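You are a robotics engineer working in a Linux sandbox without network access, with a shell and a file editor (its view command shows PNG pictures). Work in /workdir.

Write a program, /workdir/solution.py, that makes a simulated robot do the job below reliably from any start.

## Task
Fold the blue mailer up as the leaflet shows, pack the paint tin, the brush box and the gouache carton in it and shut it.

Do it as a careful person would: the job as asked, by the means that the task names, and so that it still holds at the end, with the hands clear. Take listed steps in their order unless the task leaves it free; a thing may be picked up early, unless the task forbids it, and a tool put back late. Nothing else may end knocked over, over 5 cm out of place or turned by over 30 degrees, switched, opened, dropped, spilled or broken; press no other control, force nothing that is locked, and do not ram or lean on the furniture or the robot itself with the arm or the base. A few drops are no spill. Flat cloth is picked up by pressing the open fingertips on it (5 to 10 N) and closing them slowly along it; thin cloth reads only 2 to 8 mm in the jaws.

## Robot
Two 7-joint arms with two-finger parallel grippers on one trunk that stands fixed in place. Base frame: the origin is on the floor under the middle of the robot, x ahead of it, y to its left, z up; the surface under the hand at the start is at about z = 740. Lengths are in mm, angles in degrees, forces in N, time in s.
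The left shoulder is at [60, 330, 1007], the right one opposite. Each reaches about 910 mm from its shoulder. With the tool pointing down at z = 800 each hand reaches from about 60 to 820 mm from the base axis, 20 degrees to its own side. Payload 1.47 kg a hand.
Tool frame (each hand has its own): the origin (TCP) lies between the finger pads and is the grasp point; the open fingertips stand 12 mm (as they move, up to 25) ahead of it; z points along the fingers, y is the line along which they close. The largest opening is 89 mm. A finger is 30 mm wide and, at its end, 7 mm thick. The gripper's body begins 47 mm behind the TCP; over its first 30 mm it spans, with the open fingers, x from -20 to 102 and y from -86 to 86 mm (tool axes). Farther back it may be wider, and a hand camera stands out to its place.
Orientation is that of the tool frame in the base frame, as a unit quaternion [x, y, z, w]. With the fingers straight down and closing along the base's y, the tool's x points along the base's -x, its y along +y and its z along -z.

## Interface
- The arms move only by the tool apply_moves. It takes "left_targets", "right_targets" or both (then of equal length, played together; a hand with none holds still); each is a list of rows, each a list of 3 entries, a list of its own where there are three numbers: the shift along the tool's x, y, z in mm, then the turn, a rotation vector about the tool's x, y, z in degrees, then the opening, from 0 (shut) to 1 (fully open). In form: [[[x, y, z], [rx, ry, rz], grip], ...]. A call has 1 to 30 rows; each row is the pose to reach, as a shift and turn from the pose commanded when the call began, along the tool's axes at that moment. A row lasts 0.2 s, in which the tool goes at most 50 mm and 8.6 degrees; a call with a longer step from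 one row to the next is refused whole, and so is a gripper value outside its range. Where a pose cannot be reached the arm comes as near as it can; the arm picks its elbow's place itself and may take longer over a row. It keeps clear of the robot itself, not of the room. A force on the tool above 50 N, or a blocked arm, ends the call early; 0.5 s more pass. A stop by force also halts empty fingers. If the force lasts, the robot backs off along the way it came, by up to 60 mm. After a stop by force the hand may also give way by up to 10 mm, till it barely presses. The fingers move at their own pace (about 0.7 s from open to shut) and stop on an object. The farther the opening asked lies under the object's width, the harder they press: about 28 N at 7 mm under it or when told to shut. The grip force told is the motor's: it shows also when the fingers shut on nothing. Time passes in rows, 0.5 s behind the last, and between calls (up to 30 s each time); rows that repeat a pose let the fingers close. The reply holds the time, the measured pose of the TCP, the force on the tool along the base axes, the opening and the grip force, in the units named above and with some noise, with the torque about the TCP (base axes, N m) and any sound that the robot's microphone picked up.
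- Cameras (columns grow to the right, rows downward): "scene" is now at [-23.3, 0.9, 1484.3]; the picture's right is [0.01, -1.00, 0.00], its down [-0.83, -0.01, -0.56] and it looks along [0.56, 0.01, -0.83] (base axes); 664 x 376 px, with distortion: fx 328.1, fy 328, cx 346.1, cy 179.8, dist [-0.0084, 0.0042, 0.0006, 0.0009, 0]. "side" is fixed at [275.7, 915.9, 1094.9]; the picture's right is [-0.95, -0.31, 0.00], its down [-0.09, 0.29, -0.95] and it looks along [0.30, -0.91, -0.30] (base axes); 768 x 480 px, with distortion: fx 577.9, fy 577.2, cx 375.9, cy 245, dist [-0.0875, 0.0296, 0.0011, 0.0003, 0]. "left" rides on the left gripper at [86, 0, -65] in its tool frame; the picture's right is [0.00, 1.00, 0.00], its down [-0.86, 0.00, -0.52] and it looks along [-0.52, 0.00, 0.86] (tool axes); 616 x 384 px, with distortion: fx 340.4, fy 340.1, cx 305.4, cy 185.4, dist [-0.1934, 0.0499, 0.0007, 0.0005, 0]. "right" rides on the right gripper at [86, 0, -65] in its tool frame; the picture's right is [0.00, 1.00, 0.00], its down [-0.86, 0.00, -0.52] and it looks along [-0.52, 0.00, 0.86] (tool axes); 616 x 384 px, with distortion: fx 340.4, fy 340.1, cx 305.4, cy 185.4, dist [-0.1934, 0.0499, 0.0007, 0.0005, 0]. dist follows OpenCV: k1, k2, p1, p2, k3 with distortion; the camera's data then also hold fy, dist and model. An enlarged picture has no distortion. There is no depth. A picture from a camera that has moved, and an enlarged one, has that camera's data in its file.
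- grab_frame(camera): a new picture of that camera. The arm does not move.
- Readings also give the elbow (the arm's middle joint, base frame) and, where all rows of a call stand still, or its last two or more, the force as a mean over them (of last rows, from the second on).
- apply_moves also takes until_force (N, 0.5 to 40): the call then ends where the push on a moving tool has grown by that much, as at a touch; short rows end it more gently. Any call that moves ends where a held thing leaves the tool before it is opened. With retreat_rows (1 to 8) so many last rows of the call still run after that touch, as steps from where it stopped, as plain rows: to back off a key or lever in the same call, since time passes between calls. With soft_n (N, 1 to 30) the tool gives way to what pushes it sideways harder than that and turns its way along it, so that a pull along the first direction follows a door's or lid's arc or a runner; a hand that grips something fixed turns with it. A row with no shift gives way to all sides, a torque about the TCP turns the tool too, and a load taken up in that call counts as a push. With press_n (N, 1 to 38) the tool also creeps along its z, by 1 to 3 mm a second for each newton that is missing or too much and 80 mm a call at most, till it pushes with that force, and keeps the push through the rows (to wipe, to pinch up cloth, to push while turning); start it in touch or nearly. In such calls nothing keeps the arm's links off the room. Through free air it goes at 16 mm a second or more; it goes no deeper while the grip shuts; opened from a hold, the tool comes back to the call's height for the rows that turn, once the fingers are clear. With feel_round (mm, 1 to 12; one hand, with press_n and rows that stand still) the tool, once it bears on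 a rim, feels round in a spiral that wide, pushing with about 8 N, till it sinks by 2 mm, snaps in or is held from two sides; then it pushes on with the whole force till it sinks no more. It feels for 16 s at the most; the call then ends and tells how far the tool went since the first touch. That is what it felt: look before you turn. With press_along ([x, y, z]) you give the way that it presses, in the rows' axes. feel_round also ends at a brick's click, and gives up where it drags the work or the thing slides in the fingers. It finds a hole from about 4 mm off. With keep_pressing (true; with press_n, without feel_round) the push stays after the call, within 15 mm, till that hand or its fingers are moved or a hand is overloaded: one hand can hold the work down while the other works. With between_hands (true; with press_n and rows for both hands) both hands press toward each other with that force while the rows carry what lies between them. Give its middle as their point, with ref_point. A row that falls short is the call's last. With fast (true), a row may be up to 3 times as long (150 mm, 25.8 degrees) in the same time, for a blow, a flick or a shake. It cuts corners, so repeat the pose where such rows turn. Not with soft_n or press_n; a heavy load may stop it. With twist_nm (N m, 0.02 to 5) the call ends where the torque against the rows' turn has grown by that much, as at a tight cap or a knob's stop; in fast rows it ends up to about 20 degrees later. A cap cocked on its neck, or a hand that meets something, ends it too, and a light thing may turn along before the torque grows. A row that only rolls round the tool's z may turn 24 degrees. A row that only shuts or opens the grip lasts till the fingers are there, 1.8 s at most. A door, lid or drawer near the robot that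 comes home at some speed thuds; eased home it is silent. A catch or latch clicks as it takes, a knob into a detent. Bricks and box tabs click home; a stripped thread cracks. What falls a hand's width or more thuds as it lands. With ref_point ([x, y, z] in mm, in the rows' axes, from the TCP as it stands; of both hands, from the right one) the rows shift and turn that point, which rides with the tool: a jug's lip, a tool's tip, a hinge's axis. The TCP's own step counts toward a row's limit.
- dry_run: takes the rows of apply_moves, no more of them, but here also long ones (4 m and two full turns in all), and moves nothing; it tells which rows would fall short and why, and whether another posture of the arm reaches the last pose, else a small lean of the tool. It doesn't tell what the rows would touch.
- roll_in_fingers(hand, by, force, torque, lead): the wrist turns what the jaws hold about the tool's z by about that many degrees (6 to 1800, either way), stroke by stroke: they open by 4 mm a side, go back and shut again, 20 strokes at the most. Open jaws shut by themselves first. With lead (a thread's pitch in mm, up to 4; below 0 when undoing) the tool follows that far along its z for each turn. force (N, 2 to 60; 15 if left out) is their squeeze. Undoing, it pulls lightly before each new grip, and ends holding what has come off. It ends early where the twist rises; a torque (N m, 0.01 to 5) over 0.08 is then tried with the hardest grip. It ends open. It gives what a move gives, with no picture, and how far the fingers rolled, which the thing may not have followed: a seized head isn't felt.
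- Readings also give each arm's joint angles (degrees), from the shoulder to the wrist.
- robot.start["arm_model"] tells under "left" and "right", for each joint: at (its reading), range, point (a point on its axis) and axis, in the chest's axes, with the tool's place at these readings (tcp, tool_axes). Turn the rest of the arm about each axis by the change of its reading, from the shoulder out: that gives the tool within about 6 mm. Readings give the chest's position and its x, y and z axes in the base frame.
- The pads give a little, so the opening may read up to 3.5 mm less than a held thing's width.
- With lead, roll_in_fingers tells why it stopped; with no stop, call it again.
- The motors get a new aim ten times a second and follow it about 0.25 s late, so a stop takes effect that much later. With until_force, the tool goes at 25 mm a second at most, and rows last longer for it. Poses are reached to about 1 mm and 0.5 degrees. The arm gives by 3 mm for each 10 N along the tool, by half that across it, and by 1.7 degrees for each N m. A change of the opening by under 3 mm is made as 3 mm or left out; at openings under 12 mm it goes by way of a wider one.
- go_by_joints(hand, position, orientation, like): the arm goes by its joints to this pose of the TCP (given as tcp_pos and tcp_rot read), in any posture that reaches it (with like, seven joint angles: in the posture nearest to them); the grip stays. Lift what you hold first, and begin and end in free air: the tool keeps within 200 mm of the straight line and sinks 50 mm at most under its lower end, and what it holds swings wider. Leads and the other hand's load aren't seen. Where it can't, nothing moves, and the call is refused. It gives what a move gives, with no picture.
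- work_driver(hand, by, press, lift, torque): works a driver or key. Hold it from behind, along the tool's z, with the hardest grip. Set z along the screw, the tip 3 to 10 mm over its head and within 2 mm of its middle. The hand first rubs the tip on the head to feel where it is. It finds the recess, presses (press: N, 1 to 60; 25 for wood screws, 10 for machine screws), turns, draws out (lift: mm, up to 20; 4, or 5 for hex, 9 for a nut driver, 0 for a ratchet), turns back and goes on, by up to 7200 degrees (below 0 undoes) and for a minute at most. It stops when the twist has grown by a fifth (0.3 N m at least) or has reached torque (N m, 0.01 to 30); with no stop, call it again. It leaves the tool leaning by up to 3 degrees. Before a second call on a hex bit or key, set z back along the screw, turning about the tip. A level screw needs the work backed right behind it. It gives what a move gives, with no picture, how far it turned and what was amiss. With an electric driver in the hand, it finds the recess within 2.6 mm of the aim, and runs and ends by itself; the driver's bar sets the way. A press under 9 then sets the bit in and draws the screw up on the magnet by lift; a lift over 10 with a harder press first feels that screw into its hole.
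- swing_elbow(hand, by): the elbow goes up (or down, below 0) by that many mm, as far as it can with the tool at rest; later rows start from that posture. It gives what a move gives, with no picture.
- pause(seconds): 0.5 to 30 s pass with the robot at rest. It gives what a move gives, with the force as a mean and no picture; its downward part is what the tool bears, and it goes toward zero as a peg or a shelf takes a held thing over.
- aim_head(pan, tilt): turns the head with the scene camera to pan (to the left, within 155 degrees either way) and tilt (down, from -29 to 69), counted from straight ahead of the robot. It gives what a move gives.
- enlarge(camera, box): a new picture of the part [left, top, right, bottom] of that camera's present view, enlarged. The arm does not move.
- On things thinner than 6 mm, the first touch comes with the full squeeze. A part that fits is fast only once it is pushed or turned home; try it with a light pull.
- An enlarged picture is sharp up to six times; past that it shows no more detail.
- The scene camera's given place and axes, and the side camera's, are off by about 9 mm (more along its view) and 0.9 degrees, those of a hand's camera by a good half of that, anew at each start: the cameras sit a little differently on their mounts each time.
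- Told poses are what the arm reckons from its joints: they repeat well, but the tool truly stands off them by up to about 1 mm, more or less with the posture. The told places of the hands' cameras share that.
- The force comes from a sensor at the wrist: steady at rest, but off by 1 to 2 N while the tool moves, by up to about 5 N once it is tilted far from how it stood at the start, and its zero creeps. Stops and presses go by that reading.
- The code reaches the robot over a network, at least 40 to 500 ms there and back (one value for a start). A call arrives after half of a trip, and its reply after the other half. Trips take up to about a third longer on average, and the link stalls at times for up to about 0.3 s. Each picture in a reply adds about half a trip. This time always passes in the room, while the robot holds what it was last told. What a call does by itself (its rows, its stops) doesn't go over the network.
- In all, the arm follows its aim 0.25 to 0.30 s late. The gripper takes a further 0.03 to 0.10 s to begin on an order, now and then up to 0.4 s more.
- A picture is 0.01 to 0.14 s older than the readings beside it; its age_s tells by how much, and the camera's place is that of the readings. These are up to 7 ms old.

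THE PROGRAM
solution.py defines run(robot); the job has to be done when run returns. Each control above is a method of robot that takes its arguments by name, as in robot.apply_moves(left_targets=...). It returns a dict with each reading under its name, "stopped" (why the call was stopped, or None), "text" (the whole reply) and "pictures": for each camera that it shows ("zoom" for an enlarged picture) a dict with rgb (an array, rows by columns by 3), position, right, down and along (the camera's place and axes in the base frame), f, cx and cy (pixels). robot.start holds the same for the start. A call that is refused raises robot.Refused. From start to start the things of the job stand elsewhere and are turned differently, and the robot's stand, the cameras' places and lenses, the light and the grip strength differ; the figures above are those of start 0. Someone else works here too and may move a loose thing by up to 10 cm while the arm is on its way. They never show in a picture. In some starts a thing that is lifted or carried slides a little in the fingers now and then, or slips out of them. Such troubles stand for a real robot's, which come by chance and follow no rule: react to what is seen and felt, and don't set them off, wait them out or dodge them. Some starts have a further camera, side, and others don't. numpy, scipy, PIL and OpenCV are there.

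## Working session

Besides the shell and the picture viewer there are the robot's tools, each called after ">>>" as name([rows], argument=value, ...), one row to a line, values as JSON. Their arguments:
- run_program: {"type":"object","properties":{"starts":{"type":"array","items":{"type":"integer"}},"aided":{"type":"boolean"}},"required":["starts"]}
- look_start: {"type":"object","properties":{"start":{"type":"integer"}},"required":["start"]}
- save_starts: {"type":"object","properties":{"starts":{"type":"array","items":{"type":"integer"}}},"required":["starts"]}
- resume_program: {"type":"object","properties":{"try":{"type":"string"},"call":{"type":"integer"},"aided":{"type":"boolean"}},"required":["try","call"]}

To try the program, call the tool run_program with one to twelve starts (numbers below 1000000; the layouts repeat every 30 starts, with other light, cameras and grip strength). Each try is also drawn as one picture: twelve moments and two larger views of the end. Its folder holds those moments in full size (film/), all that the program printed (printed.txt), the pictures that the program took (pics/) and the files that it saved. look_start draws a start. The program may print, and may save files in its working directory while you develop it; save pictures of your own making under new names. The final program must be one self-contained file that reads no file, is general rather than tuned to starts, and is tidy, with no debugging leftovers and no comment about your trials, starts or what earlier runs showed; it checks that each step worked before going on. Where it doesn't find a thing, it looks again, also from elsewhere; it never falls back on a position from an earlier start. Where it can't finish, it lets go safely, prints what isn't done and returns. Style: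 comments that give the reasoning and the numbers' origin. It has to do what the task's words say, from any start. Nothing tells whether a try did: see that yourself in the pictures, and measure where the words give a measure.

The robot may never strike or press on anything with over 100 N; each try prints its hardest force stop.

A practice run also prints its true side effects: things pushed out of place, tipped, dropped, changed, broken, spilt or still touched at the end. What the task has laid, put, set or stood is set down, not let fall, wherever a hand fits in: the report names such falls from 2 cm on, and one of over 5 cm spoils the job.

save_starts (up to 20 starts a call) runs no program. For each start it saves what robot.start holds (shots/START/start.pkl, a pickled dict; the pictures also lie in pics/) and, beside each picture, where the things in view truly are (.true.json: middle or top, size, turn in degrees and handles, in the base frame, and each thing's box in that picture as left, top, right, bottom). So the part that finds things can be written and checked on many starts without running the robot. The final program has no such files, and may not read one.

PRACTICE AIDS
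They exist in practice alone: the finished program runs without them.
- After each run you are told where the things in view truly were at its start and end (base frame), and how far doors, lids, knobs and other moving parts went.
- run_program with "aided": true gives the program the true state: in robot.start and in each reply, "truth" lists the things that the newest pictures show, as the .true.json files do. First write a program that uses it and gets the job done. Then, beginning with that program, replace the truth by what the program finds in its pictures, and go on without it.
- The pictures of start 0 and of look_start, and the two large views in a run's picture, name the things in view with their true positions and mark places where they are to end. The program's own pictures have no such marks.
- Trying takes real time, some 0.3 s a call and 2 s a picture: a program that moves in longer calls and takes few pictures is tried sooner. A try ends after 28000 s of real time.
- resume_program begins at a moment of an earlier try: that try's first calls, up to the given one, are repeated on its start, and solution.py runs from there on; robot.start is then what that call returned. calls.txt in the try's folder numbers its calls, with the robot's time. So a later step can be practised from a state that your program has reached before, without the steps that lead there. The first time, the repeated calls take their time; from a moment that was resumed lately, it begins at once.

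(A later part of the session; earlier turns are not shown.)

```bash
cd /workdir; cat src/3_sight.py src/4_job.py
```

```text
# ------------------------------------------------------------------------------------- sight

def tint(rgb, colour):
    """How much of a colour there is: as an amount that mixes linearly at edges, and as a share.

    rgb is relative to the table's colour, which takes out the light and the camera's cast.  The
    share does not depend on shade; it is about 1 on the thing and about 0 elsewhere.
    """
    r, g, b = cv2.split(rgb)
    level = (r + g + b) / 3 + 0.03
    if colour == "white":
        # Paper is a sixth brighter than the table and lacks its green.
        amount = np.minimum(np.minimum(r, g), b)
        return amount, amount + np.clip(4 * ((r + b) / 2 - g) / level, 0, 0.25)
    amount, none, full = {"blue": (b - r, 0.1, 0.55), "red": (r - g, 0.25, 0.8),
                          "green": (g - (r + b) / 2, 0.04, 0.22)}[colour]
    return amount, np.clip((amount / level - none) / (full - none), 0, 1)


def sample(image, pixels, outside=0):
    pixels = pixels.astype(np.float32)
    return cv2.remap(image, pixels[..., 0], pixels[..., 1], cv2.INTER_LINEAR,
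                     borderMode=cv2.BORDER_CONSTANT, borderValue=outside)


def table_grid(x, y, cell, z=TABLE):
    """A level grid of points over these ranges; rows run along x."""
    xs, ys = np.meshgrid(np.arange(*x, cell), np.arange(*y, cell), indexing="ij")
    return np.dstack([xs, ys, np.full(xs.shape, z)])


class View:
    """A picture with its camera, and with what the robot itself hides in it marked."""

    def __init__(self, camera, picture, mount, robot_balls):
        self.camera = camera
        self.raw = picture["rgb"].astype(np.float32)
        self.told = (np.array(picture["position"], float),
                     np.column_stack([picture["right"], picture["down"], picture["along"]]))
        self.focal = vec(picture["f"], picture.get("fy", picture["f"]))
        self.centre = vec(picture["cx"], picture["cy"])
        self.lens = np.array(picture.get("dist", np.zeros(5)), float)
        self.remount(mount)
        self.open = self.unhidden(robot_balls)
        self.balance(vec(1, 1, 1))

    def unhidden(self, balls):
        """1 where the line of sight passes all these balls by 3 mm, tried at every fourth pixel."""
        rows, columns = self.raw.shape[:2]
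        pixels = np.dstack(np.meshgrid(np.arange(1.5, columns, 4), np.arange(1.5, rows, 4)))
        flat = cv2.undistortPoints(((pixels - self.centre) / self.focal).reshape(-1, 1, 2), np.eye(3), self.lens)
        rays = at_height(flat[:, 0], 1) @ self.axes.T
        rays /= np.linalg.norm(rays, axis=1)[:, None]
        offsets = balls[:, :3] - self.position
        tangent = (offsets ** 2).sum(axis=1) - (balls[:, 3] + 3) ** 2
        apart = tangent > 25 ** 2                     # leaves out the camera's own bracket
        hidden = (rays @ offsets[apart].T > np.sqrt(tangent[apart])).any(axis=1)
        shown = cv2.resize(1 - hidden.reshape(pixels.shape[:2]).astype(np.float32), (columns, rows))
        shown[:3] = shown[-3:] = shown[:, :3] = shown[:, -3:] = 0
        return shown

    def remount(self, mount):
        """Correct the told camera by a shift and a turn along its own axes."""
        position, axes = self.told
        self.position = position + axes @ mount[:3]
        self.axes = axes @ Rotation.from_rotvec(np.radians(mount[3:])).as_matrix()

    def balance(self, table_colour):
        self.rgb = cv2.GaussianBlur(self.raw, (0, 0), 0.7) / table_colour.astype(np.float32)
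        self.tints = {}

    def table_colour(self):
        """The commonest hue on the table top is the table's own."""
        pixels = self.project(table_grid((400, 850), (-450, 550), 6))
        smooth = cv2.GaussianBlur(self.raw, (0, 0), 1.5)
        colours = sample(smooth, pixels)[sample(self.open, pixels) > 0.99] + 1
        r, g, b = np.log(colours).T
        hue = np.column_stack([(b - r) / 3, g - (r + b) / 2])
        # Whatever the cast, the blue card and the goods are far more colourful than the table.
        pale = (np.abs(hue[:, 0] + 0.05) < 0.13) & (np.abs(hue[:, 1] - 0.05) < 0.08)
        middle = np.median(hue[pale], axis=0)
        for reach in (0.06, 0.04, 0.03):
            near = np.linalg.norm(hue - middle, axis=1) < reach
            middle = hue[near].mean(axis=0)
        return np.median(colours[near], axis=0)

    def tint(self, colour):
        if colour not in self.tints:
            self.tints[colour] = tint(self.rgb, colour)
        return self.tints[colour]

    def depth(self, points):
        return np.maximum((points - self.position) @ self.axes[:, 2], 20)

    def project(self, points):
        xy = ((points - self.position) @ self.axes[:, :2]) / self.depth(points)[..., None]
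        xy = np.clip(xy, -2.5, 2.5)
        x, y = xy[..., 0], xy[..., 1]
        k1, k2, p1, p2, k3 = self.lens
        r2 = x * x + y * y
        radial = 1 + r2 * (k1 + r2 * (k2 + r2 * k3))
        bent = np.stack([x * radial + 2 * p1 * x * y + p2 * (r2 + 2 * x * x),
                         y * radial + 2 * p2 * x * y + p1 * (r2 + 2 * y * y)], axis=-1)
        return self.centre + self.focal * bent

    def shown(self, faces):
        """The indices of the faces turned to the camera."""
        found = []
        for i, face in enumerate(faces):
            n = len(face) // 3
            if np.cross(face[n] - face[0], face[2 * n] - face[0]) @ (self.position - face[0]) > 0:
                found.append(i)
        return found

    def silhouette(self, faces):
        mask = np.zeros(self.open.shape, np.uint8)
        for i in self.shown(faces):
            cv2.fillPoly(mask, [np.round(self.project(faces[i]) * 8).astype(np.int32)], 1, shift=3)
        return mask

    def rim(self, faces):
        """The pieces of the faces' outlines that bound the silhouette and are in plain view.

        Returns the indices of each piece's two ends among all points, and its outward normal.
        """
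        firsts = np.cumsum([0] + [len(face) for face in faces])
        pairs = [np.column_stack([index, np.roll(index, -1)]) for index in
                 (np.arange(firsts[i], firsts[i + 1]) for i in self.shown(faces))]
        pairs = np.vstack(pairs + [np.zeros((0, 2), int)])
        ends = self.project(np.vstack(faces))[pairs]
        middle, along = ends.mean(axis=1), ends[:, 1] - ends[:, 0]
        length = np.linalg.norm(along, axis=1)
        normal = along[:, ::-1] * (-1, 1) / np.maximum(length, 1e-6)[:, None]
        if not len(pairs):
            return pairs, normal
        mask = self.silhouette(faces).astype(np.float32)
        probe = middle[:, None] + normal[:, None] * vec(-3, 2, 4, 7)[:, None]
        inside = sample(mask, probe)
        keep = ((length > 1.5) & (inside[:, 0] > 0.5) & (inside[:, 1:].max(axis=1) < 0.5)
                & (sample(self.open, probe).min(axis=1) > 0.99))
        return pairs[keep], normal[keep]

    def edges(self, colour, pixels, normals, reach):
        """How far along each normal the colour ends, in pixels; NaN where it does not."""
        amount, share = self.tint(colour)
        offsets = np.arange(-reach - 3, reach + 3.1, 0.5)
        line = pixels[:, None] + normals[:, None] * offsets[:, None]
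        aside = 1.5 * normals[:, None, ::-1] * (-1, 1)
        amount, share = (sum(sample(image, line + k * aside) for k in (-1, 0, 1)) / 3
                         for image in (amount, share))
        fall = amount[:, 4:-8] - amount[:, 8:-4]
        sound = ((share[:, :-12] - share[:, 12:] > (0.1 if colour == "white" else 0.4))
                 & (sample(self.open, line)[:, 6:-6] > 0.99))
        offsets = offsets[6:-6]
        best = np.argmax(fall * sound * np.exp(-(offsets / reach) ** 2 / 2), axis=1)
        rows = np.arange(len(best))[:, None]
        near = np.clip(best[:, None] + np.arange(-3, 4), 0, len(offsets) - 1)
        weight = np.maximum(fall[rows, near] - fall[rows, best[:, None]] / 2, 0) + 1e-9
        found = (weight * offsets[near]).sum(axis=1) / weight.sum(axis=1)
        return np.where(sound[rows[:, 0], best] & (fall[rows[:, 0], best] > 0.02), found, np.nan)


Fit = namedtuple("Fit", "body support doubt")

MOUNT_SPREAD = vec(8, 8, 8, 0.8, 0.8, 0.8)      # how far a camera may sit off its told place


def fit(body, views, spread, mounts=None, reaches=(12, 8, 5, 3, 2.5, 2.5)):
    """Move a body's outline onto the edges of its colour, by robust least squares.

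    spread gives the values that may change, each with how far it is likely to be off.  With
    mounts, those cameras' corrections are fitted too, in place.  reaches are the mm within which
    edges are sought, round by round.  The result tells the share of the outline that lies on an
    edge, and how uncertain each value is.
    """
    names, cameras = list(spread), list(mounts or ())
    scale = np.concatenate([[spread[name] for name in names]] + [MOUNT_SPREAD for _ in cameras])
    expected = np.concatenate([[body[name] for name in names]] + [np.zeros(6) for _ in cameras])
    values = np.concatenate([expected[:len(names)]] + [mounts[camera] for camera in cameras])

    def pixels(values):
        faces = body.but(dict(zip(names, values))).faces()
        points = np.vstack(faces)
        for view in views:
            if view.camera in cameras:
                view.remount(values[len(names) + 6 * cameras.index(view.camera):][:6])
        return faces, points, [view.project(points) for view in views]

    for reach in reaches:
        nudged = [pixels(values + 0.01 * row)[2] for row in np.eye(len(values))]
        faces, points, now = pixels(values)
        slopes, misses = [np.zeros((0, len(values)))], [np.zeros(0)]
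        for k, view in enumerate(views):
            pairs, normals = view.rim(faces)
            if len(pairs):
                middle = now[k][pairs].mean(axis=1)
                size = view.depth(points[pairs[:, 0]]) / view.focal[0]          # mm per pixel
                found = view.edges(body.colour, middle, normals, max(3, round(reach / np.median(size))))
                moves = [((other[k][pairs].mean(axis=1) - middle) * normals).sum(axis=1) for other in nudged]
                misses.append(found * size)
                slopes.append(np.array(moves).T * size[:, None] / 0.01)
        slopes, misses = np.vstack(slopes), np.concatenate(misses)
        seen = ~np.isnan(misses)
        A, b, step = slopes[seen], misses[seen], np.zeros(len(values))
        for _ in range(4):
            # Neighbouring pieces share their errors, so each counts as good to 2 mm only.
            weight = (1 + ((b - A @ step) / (reach / 3)) ** 2) ** -2 / 2 ** 2
            normal = A.T @ (A * weight[:, None]) + np.diag(scale ** -2.0)
            step = np.linalg.solve(normal, A.T @ (weight * b) + (expected - values) / scale ** 2)
        values = values + step
    pixels(values)
    for i, camera in enumerate(cameras):
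        mounts[camera] = values[len(names) + 6 * i:][:6]
    support = (np.abs(b - A @ step) < 1.8).sum() / max(len(misses), 20)
    doubt = dict(zip(names, np.sqrt(np.diag(np.linalg.inv(normal)))))
    return Fit(body.but(dict(zip(names, values))), support, doubt)


def search(body, view, x, y, turns, allowed=None):
    """The place within these ranges, at one of these yaws, where the body's colour matches best.

    Picture and silhouette are both laid flat on the table, where a shift of the body is nearly a
    shift of its silhouette.  Returns the body there, and its contrast with the band round it.
    """
    small = isinstance(body, Good)
    cell, half = (2, 100) if small else (4, 480)
    z = body["z"] + body.height / 2 if small else TABLE
    pixels = view.project(table_grid((x[0] - half, x[1] + half), (y[0] - half, y[1] + half), cell, z))
    known = sample(view.open, pixels)
    share = sample(view.tint(body.colour)[1], pixels) * known
    stencil = view.project(table_grid((body["x"] - half, body["x"] + half),
                                      (body["y"] - half, body["y"] + half), cell, z))
    best = (-1, body)
    for yaw in turns:
        inner = sample(view.silhouette(body.but(dict(yaw=yaw)).faces()).astype(np.float32), stencil)
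        band = cv2.dilate(inner, np.ones((9, 9))) - inner
        means = []
        for mask in (inner, band):
            count = cv2.matchTemplate(known, mask, cv2.TM_CCORR)
            means.append(cv2.matchTemplate(share, mask, cv2.TM_CCORR) / np.maximum(count, 1))
            means.append(count / max(mask.sum(), 1))
        # What is mostly hidden must not win on the strength of a small part.
        score = (means[0] - means[2]) * np.minimum(1, 1.5 * np.minimum(means[1], means[3]))
        centres = table_grid((x[0], x[1] + 2 * cell), (y[0], y[1] + 2 * cell), cell)
        if allowed:
            score = score * allowed(centres[:score.shape[0], :score.shape[1]])
        i, j = np.unravel_index(np.argmax(score), score.shape)
        if score[i, j] > best[0]:
            best = (score[i, j], body.but(dict(x=centres[i, j, 0], y=centres[i, j, 1], yaw=float(yaw))))
    return best[1], best[0]


def scan(body, views, spread):
    """Try each of these values over a wide range, and keep what covers most of the colour."""
    worth = [(2 * view.tint(body.colour)[1] - 1) * view.open
             * (view.depth(body.place.origin) / view.focal[0]) ** 2 for view in views]      # mm2
    start = body
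    for name in list(spread) * 2:
        def score(value):
            faces = body.but({name: value}).faces()
            cover = sum(pixels[view.silhouette(faces) > 0].sum() for view, pixels in zip(views, worth))
            return cover - 40 * ((value - start[name]) / spread[name]) ** 2        # settles ties

        body = body.but({name: max(start[name] + spread[name] * np.linspace(-3, 3, 19), key=score)})
    return body


class Room:
    """The table top from the head camera: where it ends, and what else stands on it."""

    CELL, X, Y = 5, (100, 1300), (-800, 1000)

    def __init__(self, views, box):
        self.grid = table_grid(self.X, self.Y, self.CELL)
        shown, bare, card = np.zeros((3, *self.grid.shape[:2]), bool)
        for view in views:               # the arms hide other parts in each
            pixels = view.project(self.grid)
            r, g, b = cv2.split(np.log(sample(cv2.GaussianBlur(view.rgb, (0, 0), 1.2), pixels) + 0.01))
            seen = sample(view.open, pixels) > 0.99
            shown |= seen
            # Shadows shift the table's hue between blue and red, but leave its green.
            bare |= seen & (np.abs(b - r) < 0.25) & (np.abs(g - (r + b) / 2 - 0.01) < 0.037)
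            card |= sample(view.silhouette(box.faces()).astype(np.float32), pixels) > 0
        bare = cv2.morphologyEx(bare.astype(np.uint8), cv2.MORPH_OPEN, np.ones((5, 5)))
        card = cv2.dilate(card.astype(np.uint8), np.ones((5, 5)))
        _, labels, sizes, _ = cv2.connectedComponentsWithStats(bare | card)
        top = bare * (labels == 1 + np.argmax(sizes[1:, cv2.CC_STAT_AREA]))
        table = cv2.fillConvexPoly(np.zeros_like(top), cv2.convexHull(cv2.findNonZero(top)), 1)
        self.inside = self.CELL * (cv2.distanceTransform(table, cv2.DIST_L2, 5)
                                   - cv2.distanceTransform(1 - table, cv2.DIST_L2, 5))
        taken = shown & (self.inside > 20) & (bare == 0) & (card == 0)
        self.taken = cv2.morphologyEx(taken.astype(np.uint8), cv2.MORPH_OPEN, np.ones((7, 7)))
        self.free = self.CELL * (cv2.distanceTransform(1 - self.taken, cv2.DIST_L2, 5)
                                 - cv2.distanceTransform(self.taken, cv2.DIST_L2, 5))
        # One picture tells no heights: what hides the table's far edge is taken to be tall.
        count, labels = cv2.connectedComponents(self.taken)
        far = (self.inside < 30) & (self.grid[..., 0] > 800)
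        tall = np.isin(labels, [label for label in range(1, count) if (far & (labels == label)).sum() > 40])
        self.low = (self.inside > 0) & (cv2.dilate(tall.astype(np.uint8), np.ones((9, 9))) == 0)
        points = self.grid[::8, ::8]
        self.balls = np.vstack([at_height(points[cells[::8, ::8] > 0] + UP * w, 30)
                                for cells, top in ((self.taken, 60), (tall, 420)) for w in range(0, top + 1, 60)])

    def lookup(self, image, points):
        cells = np.round((points[..., :2] - (self.X[0], self.Y[0])) / self.CELL).astype(int)
        cells = np.clip(cells, 0, np.array(image.shape) - 1)
        return image[cells[..., 0], cells[..., 1]]


def viewpoint(target, azimuth, lean, distance):
    """The hand that shows its camera a target, from that side and leaning away by so much.

    The camera sits at (86, 0, -65) in the tool and looks 31 degrees inward.  The fingers fill the
    foot of its picture, so the target is put 12 degrees above the middle.
    """
    out = vec(cos(azimuth), sin(azimuth), 0)
    camera = target + distance * (out * sin(19 + lean) + UP * cos(19 + lean))
    return BASE.pose(BASE.local(camera), -out * sin(lean) - UP * cos(lean), out, None, (86, 0, -65))


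class Eyes:
    """Takes pictures, with each camera's mounting error and colour cast taken out."""

    def __init__(self, rig):
        self.rig = rig
        self.mounts = {camera: np.zeros(6) for camera in ("scene", "left", "right")}
        self.colours = {}
        self.head = None                  # the head camera's whole view, to aim enlargements by

    def view(self, camera, picture):
        view = View(camera, picture, self.mounts[camera],
                    np.vstack([self.rig.balls(side) for side in HAND]))
        if camera not in self.colours:
            self.colours[camera] = view.table_colour()
        view.balance(self.colours[camera])
        return view

    def grab(self, camera):
        view = self.view(camera, self.rig.call("grab_frame", camera=camera)["pictures"][camera])
        if camera == "scene":
            self.head = view
        return view

    def close_up(self, points, margin=45):
        """The head camera's view of these points, enlarged."""
        self.head.remount(self.mounts["scene"])
        pixels = self.head.project(points)
        size = vec(*self.head.raw.shape[1::-1])
        low, high = pixels.min(axis=0), pixels.max(axis=0)
        margin *= self.head.focal[0] / self.head.depth(points).mean()
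        half = size * np.clip(((high - low + 2 * margin) / size).max(), 0.2, 0.99) / 2
        middle = np.clip((low + high) / 2, half, size - half)
        box = [int(c) for c in (*(middle - half), *(middle + half))]
        return self.view("scene", self.rig.call("enlarge", camera="scene", box=box)["pictures"]["zoom"])


# --------------------------------------------------------------------- keeping track of the work

PLACE_SPREAD = dict(x=15, y=15, yaw=6)

# Where the mailer is to lie for a piece of work: the place that suits the arms best, the side of
# the hand that holds it, the points (u, v) that the work comes low over, and a function that
# gives the other hand's ways at a place.
Station = namedtuple("Station", "wish holder low ways")


class Hold(namedtuple("Hold", "side place facing", defaults=[LEFT])):
    """A hand on the front wall, near its own end of it; facing is its camera's side."""

    def pose(self, angle=90, r=46, gap=None, lift=0):
        """With the wall folded by that angle, and the fingertips r from its crease."""
        out = vec(0, -cos(angle), sin(angle))
        return self.place.pose(vec(68 * self.side, -HALF_V, MID + lift) + r * out, -out,
                               vec(self.facing, 0, 0), gap)

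    def approach(self, angle):
        near = self.pose(angle, 95, 60)
        return [shifted(near, 40 * UP), near, self.pose(angle, 43, 60)]


class Job:
    """What is known of the mailer and the room, and which hand holds the mailer."""

    def __init__(self, robot):
        self.rig = Rig(robot)
        self.eyes = Eyes(self.rig)
        self.box = self.room = self.held = None
        self.front_at_rest = 0
        self.places = {}                 # the place chosen for each station

    def expect(self, folds):
        self.box = self.box.but(folds)

    def look(self, folds=None, hands=()):
        """Fit the mailer to new pictures: its place, and the folds given with their spreads."""
        folds = folds or {}
        box = self.box
        views = [self.eyes.grab(HAND[side]) for side in hands]
        for again in (False, True):
            if again:                    # it has been moved: search all round
                wide = self.eyes.grab("scene")
                for reach, turn in ((200, 60), (40, 10)):
                    box, _ = search(box, wide, box["x"] + vec(-reach, reach), box["y"] + vec(-reach, reach),
                                    box["yaw"] + np.linspace(-turn, turn, 13))
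            seen = views + [self.eyes.close_up(box.outline())]
            found = fit(scan(box, seen, folds), seen, {**PLACE_SPREAD, **folds})
            if found.support > 0.7:
                self.box = found.body
                return self.box
        raise Trouble("the mailer does not look as it should")

    def confirm(self, place):
        """A last look before a contact, since someone may have moved the mailer meanwhile."""
        shift, turn = self.look().place.apart(place)
        if shift > 5 or turn > 2.5:
            raise Trouble(f"the mailer is {shift:.0f} mm and {turn:.0f} degrees off its place")

    def room_at(self, place, shape):
        """How far points (u, v, w) of the mailer keep from other things and from the robot's
        stand, and its base from the table's edge."""
        points = place.world(shape)
        base = place.world([(u, v, 0) for u in (-HALF_U, HALF_U) for v in (-HALF_V, HALF_V)])
        return min(self.room.lookup(self.room.free, points).min(), points[:, 0].min() - 175,
                   self.room.lookup(self.room.inside, base).min() + 15)

    def shape(self):
        return self.box.place.local(self.box.outline())

    def choose_place(self, station):
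        """The place nearest to the wished one with room round it and in the arms' joints."""
        wish, holder, low, ways = station
        shape, arms = np.vstack([self.shape(), at_height(low, 0)]), self.rig.arms
        places = [Place(wish.x + dx, wish.y + dy, wish.yaw + turn) for dx in range(-120, 121, 15)
                  for dy in range(-90, 121, 30) for turn in (-14, -7, 0, 7, 14)]
        costs = [place.apart(wish) @ vec(1, 5) + 15 * max(0, 25 - self.room_at(place, shape)) for place in places]
        best = (np.inf, wish)
        for i in np.argsort(costs)[:25]:
            if costs[i] < best[0]:
                hold = Hold(holder, places[i])
                holding = arms[holder].plan(hold.approach(68) + [hold.pose()])
                if holding.postures is None:
                    continue
                balls = arms[holder].balls(holding.postures[-1], 0)
                scores = [holding.score] + [arms[-holder].plan(way, balls).score for way in ways(places[i])]
                best = min(best, (costs[i] + 15 * max(0, 8 - min(scores)), places[i]), key=lambda pair: pair[0])
        return best[1]

    def path(self, goal):
        """Places on the way to a goal, bent aside so that the mailer brushes nothing."""
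        here, shape = self.box.place, self.shape()
        start = vec(here.x, here.y, here.yaw)
        change = vec(goal.x - here.x, goal.y - here.y, wrap(goal.yaw - here.yaw))

        def places(bend):
            return [Place(*(start + change * t + 4 * t * (1 - t) * vec(*bend)))
                    for t in np.linspace(0, 1, 13)]

        def cost(bend):
            tight = [max(0, 20 - self.room_at(place, shape)) for place in places(bend)]
            return np.linalg.norm(bend) + 10 * sum(tight)

        return places(min(itertools.product((0, -30, -60, -90), (0, -40, 40, 80), (0, -15, 15)), key=cost))

    def carrying(self, hold):
        """The way of a hand that slides the mailer to its place, with the front a little raised."""
        angle = min(self.front_at_rest + 20, 90)
        return [hold._replace(place=place).pose(angle, 49) for place in self.path(hold.place)] + [hold.pose()]

    def taking(self, hold):
        """The way of a hand to the front wall, and on with it."""
        here = hold._replace(place=self.box.place)
        return here.approach(min(self.front_at_rest + 13, 90)) + self.carrying(hold)

    def hold(self, station):
        """Have the mailer at a station, held by its upright front wall."""
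        if station.wish not in self.places:
            self.places[station.wish] = self.choose_place(station)
        rig, hold = self.rig, Hold(station.holder, self.places[station.wish])
        if self.held and self.held.side != hold.side:
            # The mailer changes hands where the new one is to hold it, if the old one gets there.
            side, bring = self.held.side, self.held._replace(place=hold.place)
            postures = rig.arms[side].follow(rig.read(side, "joint angles"), self.carrying(bring))
            if postures is not None and rig.arms[side].rate(postures) > 0:
                self.carry(bring)
            self.leave_wall()
        if self.held:
            if self.held != hold:
                self.carry(hold)
            return
        self.front_at_rest = self.look({"front": 12})["front"]
        if rig.plan(hold.side, self.taking(hold)).score < 0:       # then the other hand brings it
            self.take_wall(max((Hold(-hold.side, hold.place, facing) for facing in HAND),
                               key=lambda other: rig.plan(other.side, self.taking(other)).score))
            self.leave_wall()
            self.look({"front": 12})
        self.take_wall(hold)

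    def take_wall(self, hold):
        rig, side, place = self.rig, hold.side, self.box.place
        way = self.taking(hold)
        rig.park(-side)
        rig.fly(side, *way)
        rig.go(side, way[1])
        self.confirm(place)
        rig.go(side, way[2], STAY, step=20)
        rig.grip(side, "the front wall", CARD)
        self.carry(hold)

    def carry(self, hold):
        self.rig.park(-hold.side)
        way = self.carrying(hold)
        self.held = None
        self.rig.go(hold.side, *way, step=25, turn=6)
        self.held = hold
        self.box = self.box.at(hold.place).but({"front": 90})
        self.confirm(hold.place)

    def leave_wall(self):
        """Ease the wall back to where it rests, so that it does not flick the mailer, and let go."""
        hold, self.held = self.held, None
        above, near, on = hold.approach(min(self.front_at_rest + 13, 90))
        self.rig.go(hold.side, on._replace(gap=None), turn=6)
        self.rig.release(hold.side, 60)
        self.rig.go(hold.side, near, above)
        self.expect({"front": self.front_at_rest})
        self.rig.park(hold.side)

    def let_go(self):
        """After trouble: open the hands, draw them back along their fingers, and park them."""
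        rig = self.rig

        def withdraw(side):
            if self.held and self.held.side == side:
                self.leave_wall()
            elif rig.spot(side)[2] < TABLE + 220 and not rig.parked(side):
                pinching = side in rig.holds
                rig.release(side, min(rig.opening(side) + 25, FULL) if pinching else rig.opening(side))
                back = shifted(rig.told[side], -70 * rig.told[side].R[:, 2])
                rig.go(side, back, shifted(back, 40 * UP), step=20)

        holder = self.held.side if self.held else LEFT
        for action, side in itertools.product((withdraw, rig.park), (-holder, holder)):
            try:
                action(side)
            except Trouble as trouble:
                print(f"While letting go: {trouble}")
        self.held = None
```

```bash
cd /workdir; cat src/5_fold.py
```

```text
# ------------------------------------------------------------------------------ folding the tray

def survey(job):
    """Find the flat mailer and use it, a large target of known size, to true up the cameras."""
    rig, eyes = job.rig, job.eyes
    rig.call("aim_head", pan=3, tilt=54)
    for side in (RIGHT, LEFT):
        rig.park(side)
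    eyes.mounts = {camera: np.zeros(6) for camera in eyes.mounts}
    wide = [eyes.grab("scene")]
    box, contrast = search(Mailer(500, 150, -90), wide[0], (250, 750), (-200, 550), range(-180, 180, 10))
    if contrast < 0.4:
        raise Trouble("the mailer is not to be seen")
    job.box = fit(box, wide, PLACE_SPREAD, reaches=(20, 12, 8, 5)).body
    job.room = Room(wide, job.box)
    rig.things = lambda: [job.box.balls(), job.room.balls]
    views = [eyes.close_up(job.box.outline())]
    # A camera's offset shows when its hand turns, and its skew when the hand shifts or leans.
    middle = job.box.place.world((0, 40, 0))
    for side, looks in ((LEFT, ((95, 15, 400, 60), (10, 0, 350, 0), (-85, -5, 370, -60))),
                        (RIGHT, ((-75, 25, 430, -40), (-15, 0, 350, -130)))):
        for azimuth, lean, distance, aside in looks:
            pose = viewpoint(middle + (0, aside, 0), azimuth, lean, distance)
            if rig.plan(side, [pose]).score > 0:
                rig.fly(side, pose)
                rig.pause(0.5)
                views.append(eyes.grab(HAND[side]))
        wide.append(eyes.grab("scene"))          # shows what the parked hand was hiding
        rig.park(side)
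    found = fit(job.box, views, dict(x=30, y=30, yaw=5), eyes.mounts, reaches=(25, 20, 12, 8, 5, 3, 2.5, 2.5))
    if found.support < 0.85 or max(found.doubt["x"], found.doubt["y"]) > 2:
        raise Trouble("the cameras disagree about the mailer")
    for view in wide:
        view.remount(eyes.mounts["scene"])
    job.box = found.body
    job.room = Room(wide, job.box)


def fold_front(job):
    """One hand bears on the base.  The other slides its shut fingertips along the table against
    the front wall's edge, which rides up on them, and sweeps the wall over."""
    rig = job.rig
    if job.look({"front": 20})["front"] > 42:
        return
    place = job.box.place

    def bearing(side, u, facing, lean, w):
        # It leans to its own side, out of the other hand's way, on a corner of its pads.
        return place.pose((u, 35, w), vec(-side * sin(lean), 0, -cos(lean)), vec(facing, 0, 0), 0,
                          (PAD_HALF * side * facing, 0, TIP))

    def pushing(u, facing, v, w, lean=0):
        return place.pose((u, v, w), vec(0, sin(lean), -cos(lean)), vec(facing, 0, 0), 0,
                          (0, -PAD * facing, TIP))

    def sweep(u, facing, table):
        # The arc stays under the wall's edge; at its end the hand leans, to clear the wall's top.
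        return [pushing(u, facing, -HALF_V - 57 * cos(a) - MID * sin(a),
                        table + np.interp(a, (40, 70), (61, 58)) * sin(a), np.interp(a, (50, 90), (0, 25)))
                for a in range(0, 106, 5)]

    def folding(u, facing):
        push = partial(pushing, u, facing)
        return ([push(-142, 85), push(-142, 25), push(-138, 0)] + sweep(u, facing, 0)[7::7]
                + [push(-110, 62, 25), push(-135, 62, 20), push(-140, 105, 15)])

    best = (-15,)
    for side, u, f in itertools.product(HAND, (45, -45), (1, -1)):
        fold = rig.arms[side].plan(folding(u, f))
        if fold.score > best[0]:
            swept = np.vstack([rig.arms[side].balls(q, 0) for q in fold.postures[2:-1]])
            for facing, lean in ((side, 20), (-side, 20), (side, 35)):
                bear = rig.arms[-side].plan([bearing(-side, u, facing, lean, w) for w in (70, 3)], swept)
                score = min(bear.score, fold.score) - lean / 15
                if score > best[0]:
                    best = (score, side, u, f, facing, lean, swept)
    if len(best) == 1:
        raise Trouble("the mailer lies out of reach")
    _, folder, u, f, facing, lean, swept = best
    holder = -folder
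    bear, push = partial(bearing, holder, u, facing, lean), partial(pushing, u, f)

    rig.move({side: [jaws(0)] for side in HAND})
    way = folding(u, f)
    rig.fly(folder, *way)
    rig.go(folder, way[1])
    rig.fly(holder, bear(70), bear(3), other=swept)
    rig.go(holder, bear(25))
    job.confirm(place)
    rig.move({holder: [bear(10)], folder: [push(-138, 7)]})
    rig.touch(holder, bear(-12))
    rig.touch(folder, push(-138, -15))
    table = place.local(rig.spot(folder))[2]
    rig.press(holder, 30)
    rig.go(folder, push(-136, table - 1.2), push(-119, table - 1.2), STAY, step=2.5)
    arc = sweep(u, f, table)
    rig.go(folder, *arc[1:9], step=2.5)
    rig.go(folder, *arc[9:], *wait(3), step=6)
    rig.go(folder, *way[-3:-1], step=20)
    rig.go(holder, bear(30), bear(70))
    job.expect({"front": 55})
    rig.park(holder)
    rig.go(folder, way[-1])
    rig.park(folder)
    if job.look({"front": 20})["front"] < 42:
        raise Trouble(f"the front wall stands at {job.box['front']:.0f} degrees only")


def lid_axes(slope):
    """Along the lid away from its crease, and out of its inner face."""
    return vec(0, cos(slope), sin(slope)), vec(0, -sin(slope), cos(slope))


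def on_lid(s, slope, back=90):
    """The point of the lid's middle line that is s from its crease."""
    return vec(0, HALF_V + WALL * cos(back), MID + WALL * sin(back)) + s * lid_axes(slope)[0]


def on_wing(place, side, at, slope, fold, r, slant, facing, gap=None):
    """Fingers astride a wing, their tips r out from its crease abreast of a point of the lid.

    The hand slants toward the lid's far edge, and its camera faces that edge or (-1) the near one.
    """
    along, inward = lid_axes(slope)
    out = vec(side * cos(fold), 0, 0) + inward * sin(fold)
    return place.pose(at + (side * WING_U, 0, 0) + r * out, -out * cos(slant) - along * sin(slant),
                      facing * along, gap)


def drawn_back(pose, by):
    return shifted(pose, -by * pose.R[:, 2])


def steering(place, back, slope=None, fold=None, gap=None):
    """The left hand on the lid's wing.  The lid soon stands up, and stays above the back wall."""
    slope = np.interp(back, (0, 40, 110, 158), (0, 85, 90, 105)) if slope is None else slope
    fold = np.interp(back, (15, 45), (40, 0)) if fold is None else fold
    return on_wing(place, LEFT, on_lid(80, slope, back), slope, fold, 19, 15, -1, gap)


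BACK_STATION = Station(Place(450, 245, -66), RIGHT, [(-240, 170), (-240, 260)], lambda place: [
    [shifted(steering(place, 0), place.R @ (-90, 0, 80))] + [steering(place, back) for back in (0, 40, 110, 158)]])


def fold_back(job):
    """The back wall has no free edge, so it is steered by the lid's left wing.

    To stay upright it has to be folded to 158 degrees.
    """
    rig = job.rig
    job.hold(BACK_STATION)
    hold, box = job.held, job.look({"back": 30, "lid": 20, "left wing": 15})
    if box["back"] > 84:
        return
    place = box.place
    pinch = partial(steering, place)

    def scoop(gap, by=(0, 0, 0)):
        # The lower finger's pad stays where the wing is to come to lie, 40 degrees up.
        return shifted(pinch(0, gap=gap), place.R @ (by + max(gap / 2 - MID, 0) * vec(sin(40), 0, cos(40))))

    rising = [pinch(back) for back in np.linspace(min(box["back"] + 5, 110), 110, 22)]
    over = [pinch(back) for back in np.linspace(116, 158, 8)]
    if box["back"] < 20:
        # The holder lifts the whole sheet, and lays its wing down on the lower finger.
        rig.fly(LEFT, scoop(40, (-90, 0, 80)), scoop(40), *rising[::3], over[-1])
        rig.move({RIGHT: [hold.pose(job.front_at_rest + 3, lift=60)], LEFT: [scoop(40, (-90, 0, -2))]})
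        rig.go(LEFT, scoop(40, (-25, 0, -2)), step=15)
        rig.move({RIGHT: [hold.pose(95, 45)], LEFT: [scoop(40)]}, step=10)
        rig.go(LEFT, scoop(27), scoop(18), STAY, scoop(0)._replace(gap=None))
    else:
        start = pinch(box["back"], box.slope, box["left wing"], 45)
        rig.fly(LEFT, drawn_back(start, 90), start, *rising[::3], over[-1])
        rig.move({RIGHT: [hold.pose(95, 45)], LEFT: [drawn_back(start, 60), start, STAY]}, step=20)
    rig.grip(LEFT, "the lid's wing", CARD)
    job.expect({"back": 60, "lid": 0})
    rig.go(LEFT, *rising, STAY, turn=6)
    rig.go(RIGHT, hold.pose(57, 45))                # out of the way of the lid
    rig.go(LEFT, *over, STAY, STAY, turn=6)
    # The arm gives under the crease's force: make up for it, but stay under 28 N.
    crease = over[-1].R.T @ (place.world(on_lid(0, 0, 158) + (-WING_U, 0, 0)) - over[-1].p)
    for _ in range(2):
        rig.pause(4)
        short = place.local(rig.spot(LEFT, crease))[2] - on_lid(0, 0, 158)[2]
        more = min(short, 0.8 * (28 - rig.read(LEFT, "force")[2]))
        if more > 1:
            rig.go(LEFT, shifted(rig.told[LEFT], more * DOWN), STAY, step=4)
    rig.pause(4)
    # On the way back the wing is bent the other way, which takes out the set that it got.
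    rig.go(LEFT, pinch(135, 100, 0), pinch(120, 95, 0), pinch(105, 85, 0), pinch(90, 76, -25), *wait(1.2),
           pinch(90, 78, 0), STAY)
    rig.go(RIGHT, hold.pose())
    rig.release(LEFT, 50)
    rig.go(LEFT, drawn_back(rig.told[LEFT], 110))
    job.expect({"back": 88, "lid": -10, "left back ear": -35, "right back ear": -35})
    if job.look({"back": 6, "lid": 8, "left wing": 8}, [LEFT])["back"] < 84:
        raise Trouble(f"the back wall stands at {job.box['back']:.0f} degrees only")


def leaning(place, side, u, v, w, lean, gap=0):
    """A hand that leans outward, with its jaws across a side wall and its camera to the front.

    The point, with u counted toward that side, is the tip of the inner finger's back.
    """
    return place.pose((side * u, v, w), vec(-side * sin(lean), 0, -cos(lean)), vec(0, -1, 0), gap,
                      (0, side * (gap / 2 + PAD), tip_ahead(gap)))


def ear_way(place, side, wall):
    """In behind an ear, round its upright crease to 125 degrees, and out again."""
    end, behind = (1, -54) if wall == "back" else (-1, -26)      # folding the back wall bent its ears back
    return [leaning(place, side, EAR_U + out, end * (HALF_V + MID - inward), w, 46) for out, inward, w in (
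        (100, behind, 90), (100, behind, 50), (70, behind, 17), (36, behind, 17),
        (40, -10, 17), (35, 17, 17), (19, 33, 17), (1, 40, 17), (-15, 44, 17), (-32, 44, 17),
        (20, 40, 17), (100, 40, 60))]


def side_way(place, side):
    """Under a side flap, up with it, and over with its inner wall: three lists of poses."""
    def finger(u, w, lean=50, gap=0):
        return leaning(place, side, u, -15, w, lean, gap)

    under = [finger(275, 90), finger(275, 60), finger(270, 12), finger(232, 12)]
    up = [finger(HALF_U + 128 * cos(a) + MID * sin(a), MID + 128 * sin(a)) for a in range(10, 91, 10)]
    # On the way over, the hand rights itself and opens, so that it comes down astride the wall.
    over = [finger(100 - 48 * sin(a), 75 + 48 * cos(a), 50 * (1 - a / 90), min(a, 75)) for a in range(0, 91, 15)]
    return under, up, over + [finger(55, 55, 0, 75), finger(55, 32, 0, 75)]


def side_station(side, wish):
    return Station(wish, -side, [(358 * side, -60), (358 * side, 30), (260 * side, 140)], lambda place: [
        sum(side_way(place, side), [])[::3], *(ear_way(place, side, wall)[::3] for wall in ("back", "front"))])


SIDE_STATIONS = {LEFT: side_station(LEFT, Place(430, 230, -112)), RIGHT: side_station(RIGHT, Place(475, 300, -112))}


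def fold_ear(job, side, wall):
    """Folded to 125 degrees, an ear stays at about 80."""
    rig = job.rig
    job.hold(SIDE_STATIONS[side])
    way = ear_way(job.box.place, side, wall)
    rig.go(side, jaws(0))
    rig.fly(side, *way)
    rig.go(side, *way[1:4], STAY)
    rig.go(side, *way[4:-2], step=10)
    rig.pause(6)
    loaded = rig.read(side, "force")
    rig.go(side, *way[-2:], *wait(0.8))
    job.expect({f"{HAND[side]} {wall} ear": 80})
    if np.linalg.norm(loaded - rig.read(side, "force")) < 0.6:
        raise Trouble("the finger did not feel the ear")


def lock_side(job, side):
    """Raise the outer wall, roll the inner one down over the ears and push its tabs home."""
    rig = job.rig
    job.hold(SIDE_STATIONS[side])
    level, place = job.held.pose(), job.box.place
    under, up, over = side_way(place, side)
    rig.go(side, jaws(0))
    rig.fly(side, *under, *up[::4], *over[::2])
    # The holder rolls the tray by 5 degrees about its far side, to let the finger under the flap.
    roll, pivot = turned(place.R[:, 1], -5 * side), place.world((-side * HALF_U, 0, 0))
    rig.move({side: under[1:3], -side: [Pose(pivot + roll @ (level.p - pivot), roll @ level.R, None)]})
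    rig.go(side, under[3], step=20)
    rig.go(-side, level)
    rig.go(side, *up, STAY, step=15)
    rig.go(side, *over[:-2], STAY, step=12)
    clicks = rig.clicks
    rig.go(side, over[-2], STAY, over[-1], STAY, step=8)
    for gap in (30, 18, 13, 10):                  # the double wall is 10 mm thick
        rig.go(side, jaws(gap), *wait(0.8))
    rig.go(side, shifted(rig.told[side], 8 * DOWN), STAY, STAY, step=2)
    rig.release(side, 27)
    rig.go(side, *(shifted(over[-1]._replace(gap=None), place.R @ by) for by in ((0, 0, 60), (50 * side, -40, 110))))
    rig.park(side)
    name = HAND[side]
    job.expect({f"{name} {panel}": 90 for panel in ("outer wall", "wall top", "inner wall", "front ear", "back ear")})
    job.expect({"back": 90})
    box = job.look({f"{name} outer wall": 15, "lid": 8})
    if rig.clicks < clicks + 2 or box[f"{name} outer wall"] < 80:
        raise Trouble("the tabs did not click home")
    job.front_at_rest = 90
```

```bash
cd /workdir; cat src/6_pack.py
```

```text
# ----------------------------------------------------------------------------------- packing

BOARD = 9.0              # the thickness of the board that the goods lie on
BITE = 11.0              # how far the fingertips reach down a good's sides

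# The lid's wings come down nearly to the floor in front, so the long brush box goes to the back.
# The carton lies before it, and the tin on both: side by side there would be no room for fingers.
BRUSH_BOX = Good("the brush box", "green", 160, 36, 16)
CARTON = Good("the gouache carton", "white", 90, 26, 17)
TIN = Good("the paint tin", "red", 125, 52, 16)


def opening_way(place, slope=80):
    """The left hand's shut fingers, from before the upright lid to where it lies flat behind."""
    slopes = np.linspace(max(slope + 20, 100), -5, 12)
    return [place.pose(on_lid(s, slope) + (-50, -PAD_HALF, 0), DOWN, vec(0, 1, 0), 0)
            for s, slope in [(210, slopes[0])] + [(150, slope) for slope in slopes]]


PACK_STATION = Station(Place(440, 130, -90), RIGHT, [(-90, 235), (0, 240), (90, 235)],
                       lambda place: [opening_way(place)[::4]])


def open_lid(job):
    """Bend the lid back until it stays at about 40 degrees, clear of the hand that packs."""
    rig = job.rig
    job.hold(PACK_STATION)
    box = job.look({"lid": 15})
    if box.slope > 48:
        poses = opening_way(box.place, box.slope)
        rig.go(LEFT, jaws(0))
        rig.fly(LEFT, *poses[::4])
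        rig.go(LEFT, *poses, step=25)
        rig.pause(3)
        rig.go(LEFT, *poses[:3:-2], shifted(poses[3], 50 * UP))
        rig.park(LEFT)
        job.expect({"lid": -52})
    job.leave_wall()
    if job.look({"lid": 12, "flap": 12, "left wing": 10, "right wing": 10}).slope > 52:
        raise Trouble("the lid does not stay open")


def find(job, good):
    """Search all of the table for a good, and fit it to an enlarged picture."""
    room, eyes = job.room, job.eyes
    good = good.but(dict(x=500.0, y=-100.0, z=TABLE + BOARD + good.height / 2))
    good, _ = search(good, eyes.grab("scene"), (220, 850), (-500, 500), range(0, 180, 12),
                     lambda points: room.lookup(room.low, points))
    view = eyes.close_up(np.vstack(good.faces()), 70)
    good, _ = search(good, view, good["x"] + vec(-30, 30), good["y"] + vec(-30, 30),
                     good["yaw"] + np.arange(-15, 16, 3))
    found = fit(good, [view], PLACE_SPREAD, reaches=(6, 4, 3, 2.5))
    if found.support < 0.55:
        raise Trouble(f"{good.name} is not to be seen")
    return found.body, view


def over_good(place, good, v, w, facing, gap=None, u=0):
    """A hand with its jaws across a good's width; the point is between its fingertips."""
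    return place.pose((u, v, w), DOWN, vec(facing, 0, 0), gap, (0, 0, tip_ahead(good.width)))


def pack(job, good, v, floor):
    """Take a good by its middle and set it down in the tray, v from the middle, on that height."""
    rig, eyes = job.rig, job.eyes
    rig.park(RIGHT)
    place = job.look().place
    good, view = find(job, good)
    down = floor + good.height - BITE
    high = RIM + good.height - BITE + 20

    def way(facing, turn):
        lying = Place(good["x"], good["y"], good["yaw"] + turn)
        top = good["z"] + good.height / 2 - TABLE
        return ([over_good(lying, good, 0, w, facing) for w in (top + 60, top - BITE, high)]
                + [over_good(place, good, v, w, facing) for w in (high, down)])

    facing, turn = max(itertools.product((1, -1), (0, 180)), key=lambda key: rig.plan(RIGHT, way(*key)).score
                       - abs(wrap(good["yaw"] + key[1] - place.yaw)) / 20)
    rig.go(RIGHT, jaws(min(good.width + 24, FULL)))
    rig.fly(RIGHT, *way(facing, turn))
    rig.pause(0.5)
    # The hand's camera gives the height too, and shows whether the good is still there.
    found = fit(good, [view, eyes.grab("right")], dict(x=8, y=8, yaw=4, z=8), reaches=(8, 6, 4, 3, 2.5))
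    if found.support < 0.7:
        raise Trouble(f"{good.name} is no longer there")
    good = found.body
    above, on, lifted, over, _ = way(facing, turn)
    rig.go(RIGHT, shifted(on, 22 * UP), step=25)
    if rig.go(RIGHT, on, step=5, until_force=6):
        raise Trouble(f"the fingers came down on something beside {good.name}")
    rig.grip(RIGHT, good.name, good.width, good.width - 5)
    rig.go(RIGHT, lifted, over, STAY, step=25)
    place = job.look().place
    rig.go(RIGHT, over_good(place, good, v, high, facing), over_good(place, good, v, down + 22, facing), STAY, step=20)
    rig.go(RIGHT, over_good(place, good, v, down - 8, facing), step=3, until_force=3)
    rig.release(RIGHT, good.width + 6)
    rig.go(RIGHT, over_good(place, good, v, 130, facing), step=20)


def shove_back(job):
    """Fingers cannot set the brush box against the back wall, so they push it there."""
    rig = job.rig
    place = job.look().place

    def way(facing):
        return [place.pose((0, v, w), DOWN, vec(0, facing, 0), 55, (0, 0, tip_ahead(55)))
                for v, w in ((-38, 140), (-38, 90), (-38, 9), (6, 9), (0, 9), (0, 140))]

    above, near, down, pushed, back, out = way(max((-1, 1), key=lambda f: rig.plan(RIGHT, way(f)).score - 10 * f))
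    rig.fly(RIGHT, above, down)
    rig.go(RIGHT, near)
    job.confirm(place)
    rig.go(RIGHT, down, STAY, step=20)
    rig.go(RIGHT, pushed, STAY, step=6)
    rig.go(RIGHT, back, out, step=25)


# ---------------------------------------------------------------------------------- shutting

def fold_flap(job):
    """Pinch the tuck flap's right corner and fold it to 120 degrees; it stays at about 70."""
    rig = job.rig
    rig.park(RIGHT)
    box = job.look({"lid": 8, "flap": 25})
    if box["flap"] > 58:
        return
    place, slope = box.place, box.slope

    def pinch(fold, gap=None):
        along = lid_axes(slope + fold)[0]
        return place.pose(on_lid(LID, slope) + 30 * along + (62, 0, 0),
                          -vec(cos(24), 0, 0) - along * sin(24), -along, gap)

    start = pinch(box["flap"], 45)
    turning = [pinch(fold) for fold in np.linspace(box["flap"], 120, 13)]
    rig.fly(RIGHT, drawn_back(start, 100), *turning[::3])
    rig.go(RIGHT, drawn_back(start, 55), step=25)
    job.confirm(place)
    rig.go(RIGHT, start, STAY, step=25)
    rig.grip(RIGHT, "the tuck flap", CARD)
    rig.go(RIGHT, *turning, *wait(6), turn=5)
    rig.go(RIGHT, *(pinch(fold) for fold in range(110, 69, -10)), turn=5)
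    rig.release(RIGHT, 35)
    rig.go(RIGHT, drawn_back(rig.told[RIGHT], 100))
    rig.park(RIGHT)
    job.expect({"flap": 69})
    if job.look({"lid": 8, "flap": 15})["flap"] < 58:
        raise Trouble(f"the tuck flap stands at {job.box['flap']:.0f} degrees only")


def fold_wings(job):
    """Fold both wings flat on the lid, so that they stay a little past square, and raise the lid.

    One hand or the other always has hold of the lid, for the tray would slide away from a push.
    """
    rig = job.rig
    box = job.look({"lid": 8, "left wing": 30, "right wing": 30})
    place, slope = box.place, box.slope

    def pinch(side, fold, slope=slope, gap=None):
        return on_wing(place, side, on_lid(71, slope), slope, fold, 25, 18, 1, gap)

    def astride(side, u, gap, slope=slope, spare=0):
        # One finger lies along the lid's outside, as an anvil; the other sweeps the wing.
        along, inward = lid_axes(slope)
        return place.pose(on_lid(71, slope) + (gap / 2 - MID - spare) * inward + (side * u, 0, 0),
                          vec(-side, 0, 0), -along, gap, (0, 0, tip_ahead(gap)))

    def sweep(side, fold, slope=slope):
        return astride(side, WING_U + 40 * cos(fold) + MID * sin(fold),
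                       40 * sin(fold) + MID * (1 - cos(fold)), slope)

    def flat(side, slope):
        return astride(side, 54, 9, slope)._replace(gap=0)

    starts = {side: pinch(side, box[f"{HAND[side]} wing"], gap=45) for side in HAND}
    turning = {side: [pinch(side, fold, 28) for fold in np.linspace(box[f"{HAND[side]} wing"], 90, 10)[1:]]
               for side in HAND}
    for side in HAND:
        rig.fly(side, drawn_back(starts[side], 90), starts[side], *turning[side][2::3])
    rig.move({side: [drawn_back(starts[side], 55)] for side in HAND}, step=25)
    job.confirm(place)
    rig.move({side: [starts[side], STAY] for side in HAND}, step=25)
    rig.move({side: [jaws(0)] for side in HAND})
    for side in HAND:
        rig.grip(side, "the lid's wing", CARD)
    # A first fold leaves the wings at 50 degrees, which the open jaws can span.
    rig.move({side: turning[side] + wait(2) for side in HAND}, turn=5)
    rig.move({side: [pinch(side, fold, 28) for fold in (80, 70, 60)] + [pinch(side, 50)] for side in HAND}, turn=5)
    job.expect({"left wing": 50, "right wing": 50})
    for side in (RIGHT, LEFT):
        rig.release(side, 30)
        rig.go(side, drawn_back(rig.told[side], 70))
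        rig.fly(side, astride(side, 190, 46, spare=4), *(flat(side, s) for s in (slope, 80, 125)))
        rig.go(side, astride(side, 130, 46, spare=4), step=20)
        rig.go(side, astride(side, 92, 43, spare=1), step=8)
        rig.go(side, *(sweep(side, fold) for fold in (100, 110, 120, 130, 137, 144, 150, 156, 162)), STAY,
               flat(side, slope), step=5)
        rig.grip(side, "the wing flat on the lid", 2 * CARD)
    # Taken on to 125 degrees, the lid stays about upright.
    rig.move({side: [flat(side, s) for s in np.linspace(slope, 125, 12)] + wait(4) for side in HAND}, turn=5)
    rig.move({side: [flat(side, s) for s in np.linspace(125, 101, 4)] for side in HAND}, turn=5)
    job.expect({"lid": 8, "left wing": 103, "right wing": 103})
    for side in (LEFT, RIGHT):
        rig.holds.pop(side)
        rig.go(side, *(sweep(side, fold, 101) for fold in range(160, 95, -10)), astride(side, 110, 46, 101, 2), step=6)
        rig.go(side, astride(side, 170, 46, 101, 4), astride(side, 220, 46, 101, 4))
    for side in HAND:
        rig.park(side)
    box = job.look({"lid": 8, "flap": 8, "left wing": 12, "right wing": 12})
    if min(box["left wing"], box["right wing"]) < 90:
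        raise Trouble("a wing would not clear its side wall")


def shut_lid(job):
    """Bring the lid down with one finger on it and one on the flap, which steers the flap inside."""
    rig = job.rig
    box = job.look({"lid": 8, "flap": 8})
    place, gap = box.place, 58

    def steadying(u, w):
        return place.pose((-u, -15, w), vec(sin(20), 0, -cos(20)), vec(-1, 0, 0), 0, (-PAD_HALF, 0, TIP))

    def on_flap(slope, fold, r):
        along, inward = lid_axes(slope + fold)
        return place.pose(on_lid(LID, slope) + r * along - MID * inward + (15, gap / 2, 0), DOWN, vec(1, 0, 0),
                          gap, (0, 0, tip_ahead(gap)))

    def on_top(slope, s, deeper=0):
        return place.pose(on_lid(s, slope) - MID * lid_axes(slope)[1] + (15, -gap / 2, -deeper), DOWN,
                          vec(1, 0, 0), gap, (0, 0, tip_ahead(gap)))

    rig.go(LEFT, jaws(0))
    rig.fly(LEFT, steadying(220, 150), steadying(97, 70))
    rig.go(LEFT, steadying(130, 100))
    job.confirm(place)
    rig.go(LEFT, steadying(97, 84), STAY)
    rig.touch(LEFT, steadying(97, 55))
    rig.press(LEFT, 12)
    start = on_flap(box.slope, box["flap"], 45)
    tuck = [on_flap(*corner) for corner in ((108, 77, 44), (120, 86, 42), (135, 98, 38), (142, 106, 35),
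                                            (150, 111, 30), (158, 108, 23))]
    home = [on_top(*corner) for corner in ((163, 62), (170, 78), (178, 85), (180, 85, 3), (180, 85, 6))]
    rig.go(RIGHT, jaws(gap))
    rig.fly(RIGHT, shifted(start, place.R @ (150, 0, 70)), start, *tuck[::2], home[-1])
    rig.go(RIGHT, shifted(start, 60 * UP), start, STAY)
    rig.go(RIGHT, *tuck, step=6)
    rig.go(RIGHT, *home, STAY, step=4)
    rig.pause(8)
    rig.go(RIGHT, on_top(180, 85, -70), step=10)
    rig.go(LEFT, steadying(110, 110), steadying(160, 170))
    job.expect({"lid": 90, "flap": 90, "left wing": 92, "right wing": 92})
    for side in HAND:
        rig.park(side)
    if job.look({"lid": 10}).slope < 174:
        raise Trouble(f"the lid stands {180 - job.box.slope:.0f} degrees open")


# ----------------------------------------------------------------------------------- the job

TRIES = 4

STEPS = (
    ("finding the mailer", survey),
    ("folding up the front wall", fold_front),
    ("folding up the back wall", fold_back),
    *((f"folding in the {HAND[side]} {wall} ear", partial(fold_ear, side=side, wall=wall))
      for side in (LEFT, RIGHT) for wall in ("back", "front")),
    *((f"locking the {HAND[side]} side wall", partial(lock_side, side=side)) for side in (RIGHT, LEFT)),
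    ("opening the lid wide", open_lid),
    ("packing the brush box", partial(pack, good=BRUSH_BOX, v=0, floor=CARD)),
    ("pushing the brush box to the back", shove_back),
    ("packing the gouache carton", partial(pack, good=CARTON, v=-2, floor=CARD)),
    ("packing the paint tin", partial(pack, good=TIN, v=4, floor=CARD + CARTON.height)),
    ("folding the tuck flap", fold_flap),
    ("folding the lid's wings", fold_wings),
    ("shutting the lid", shut_lid))


def run(robot):
    job = Job(robot)
    for number, (name, step) in enumerate(STEPS):
        for _ in range(TRIES):
            try:
                step(job)
                break
            except Trouble as trouble:
                print(f"Trouble in {name}: {trouble}.")
                job.let_go()
        else:
            print("Not done: " + ", ".join(name for name, _ in STEPS[number:]) + ".")
            return
    print("The mailer is folded, packed and shut.")
```

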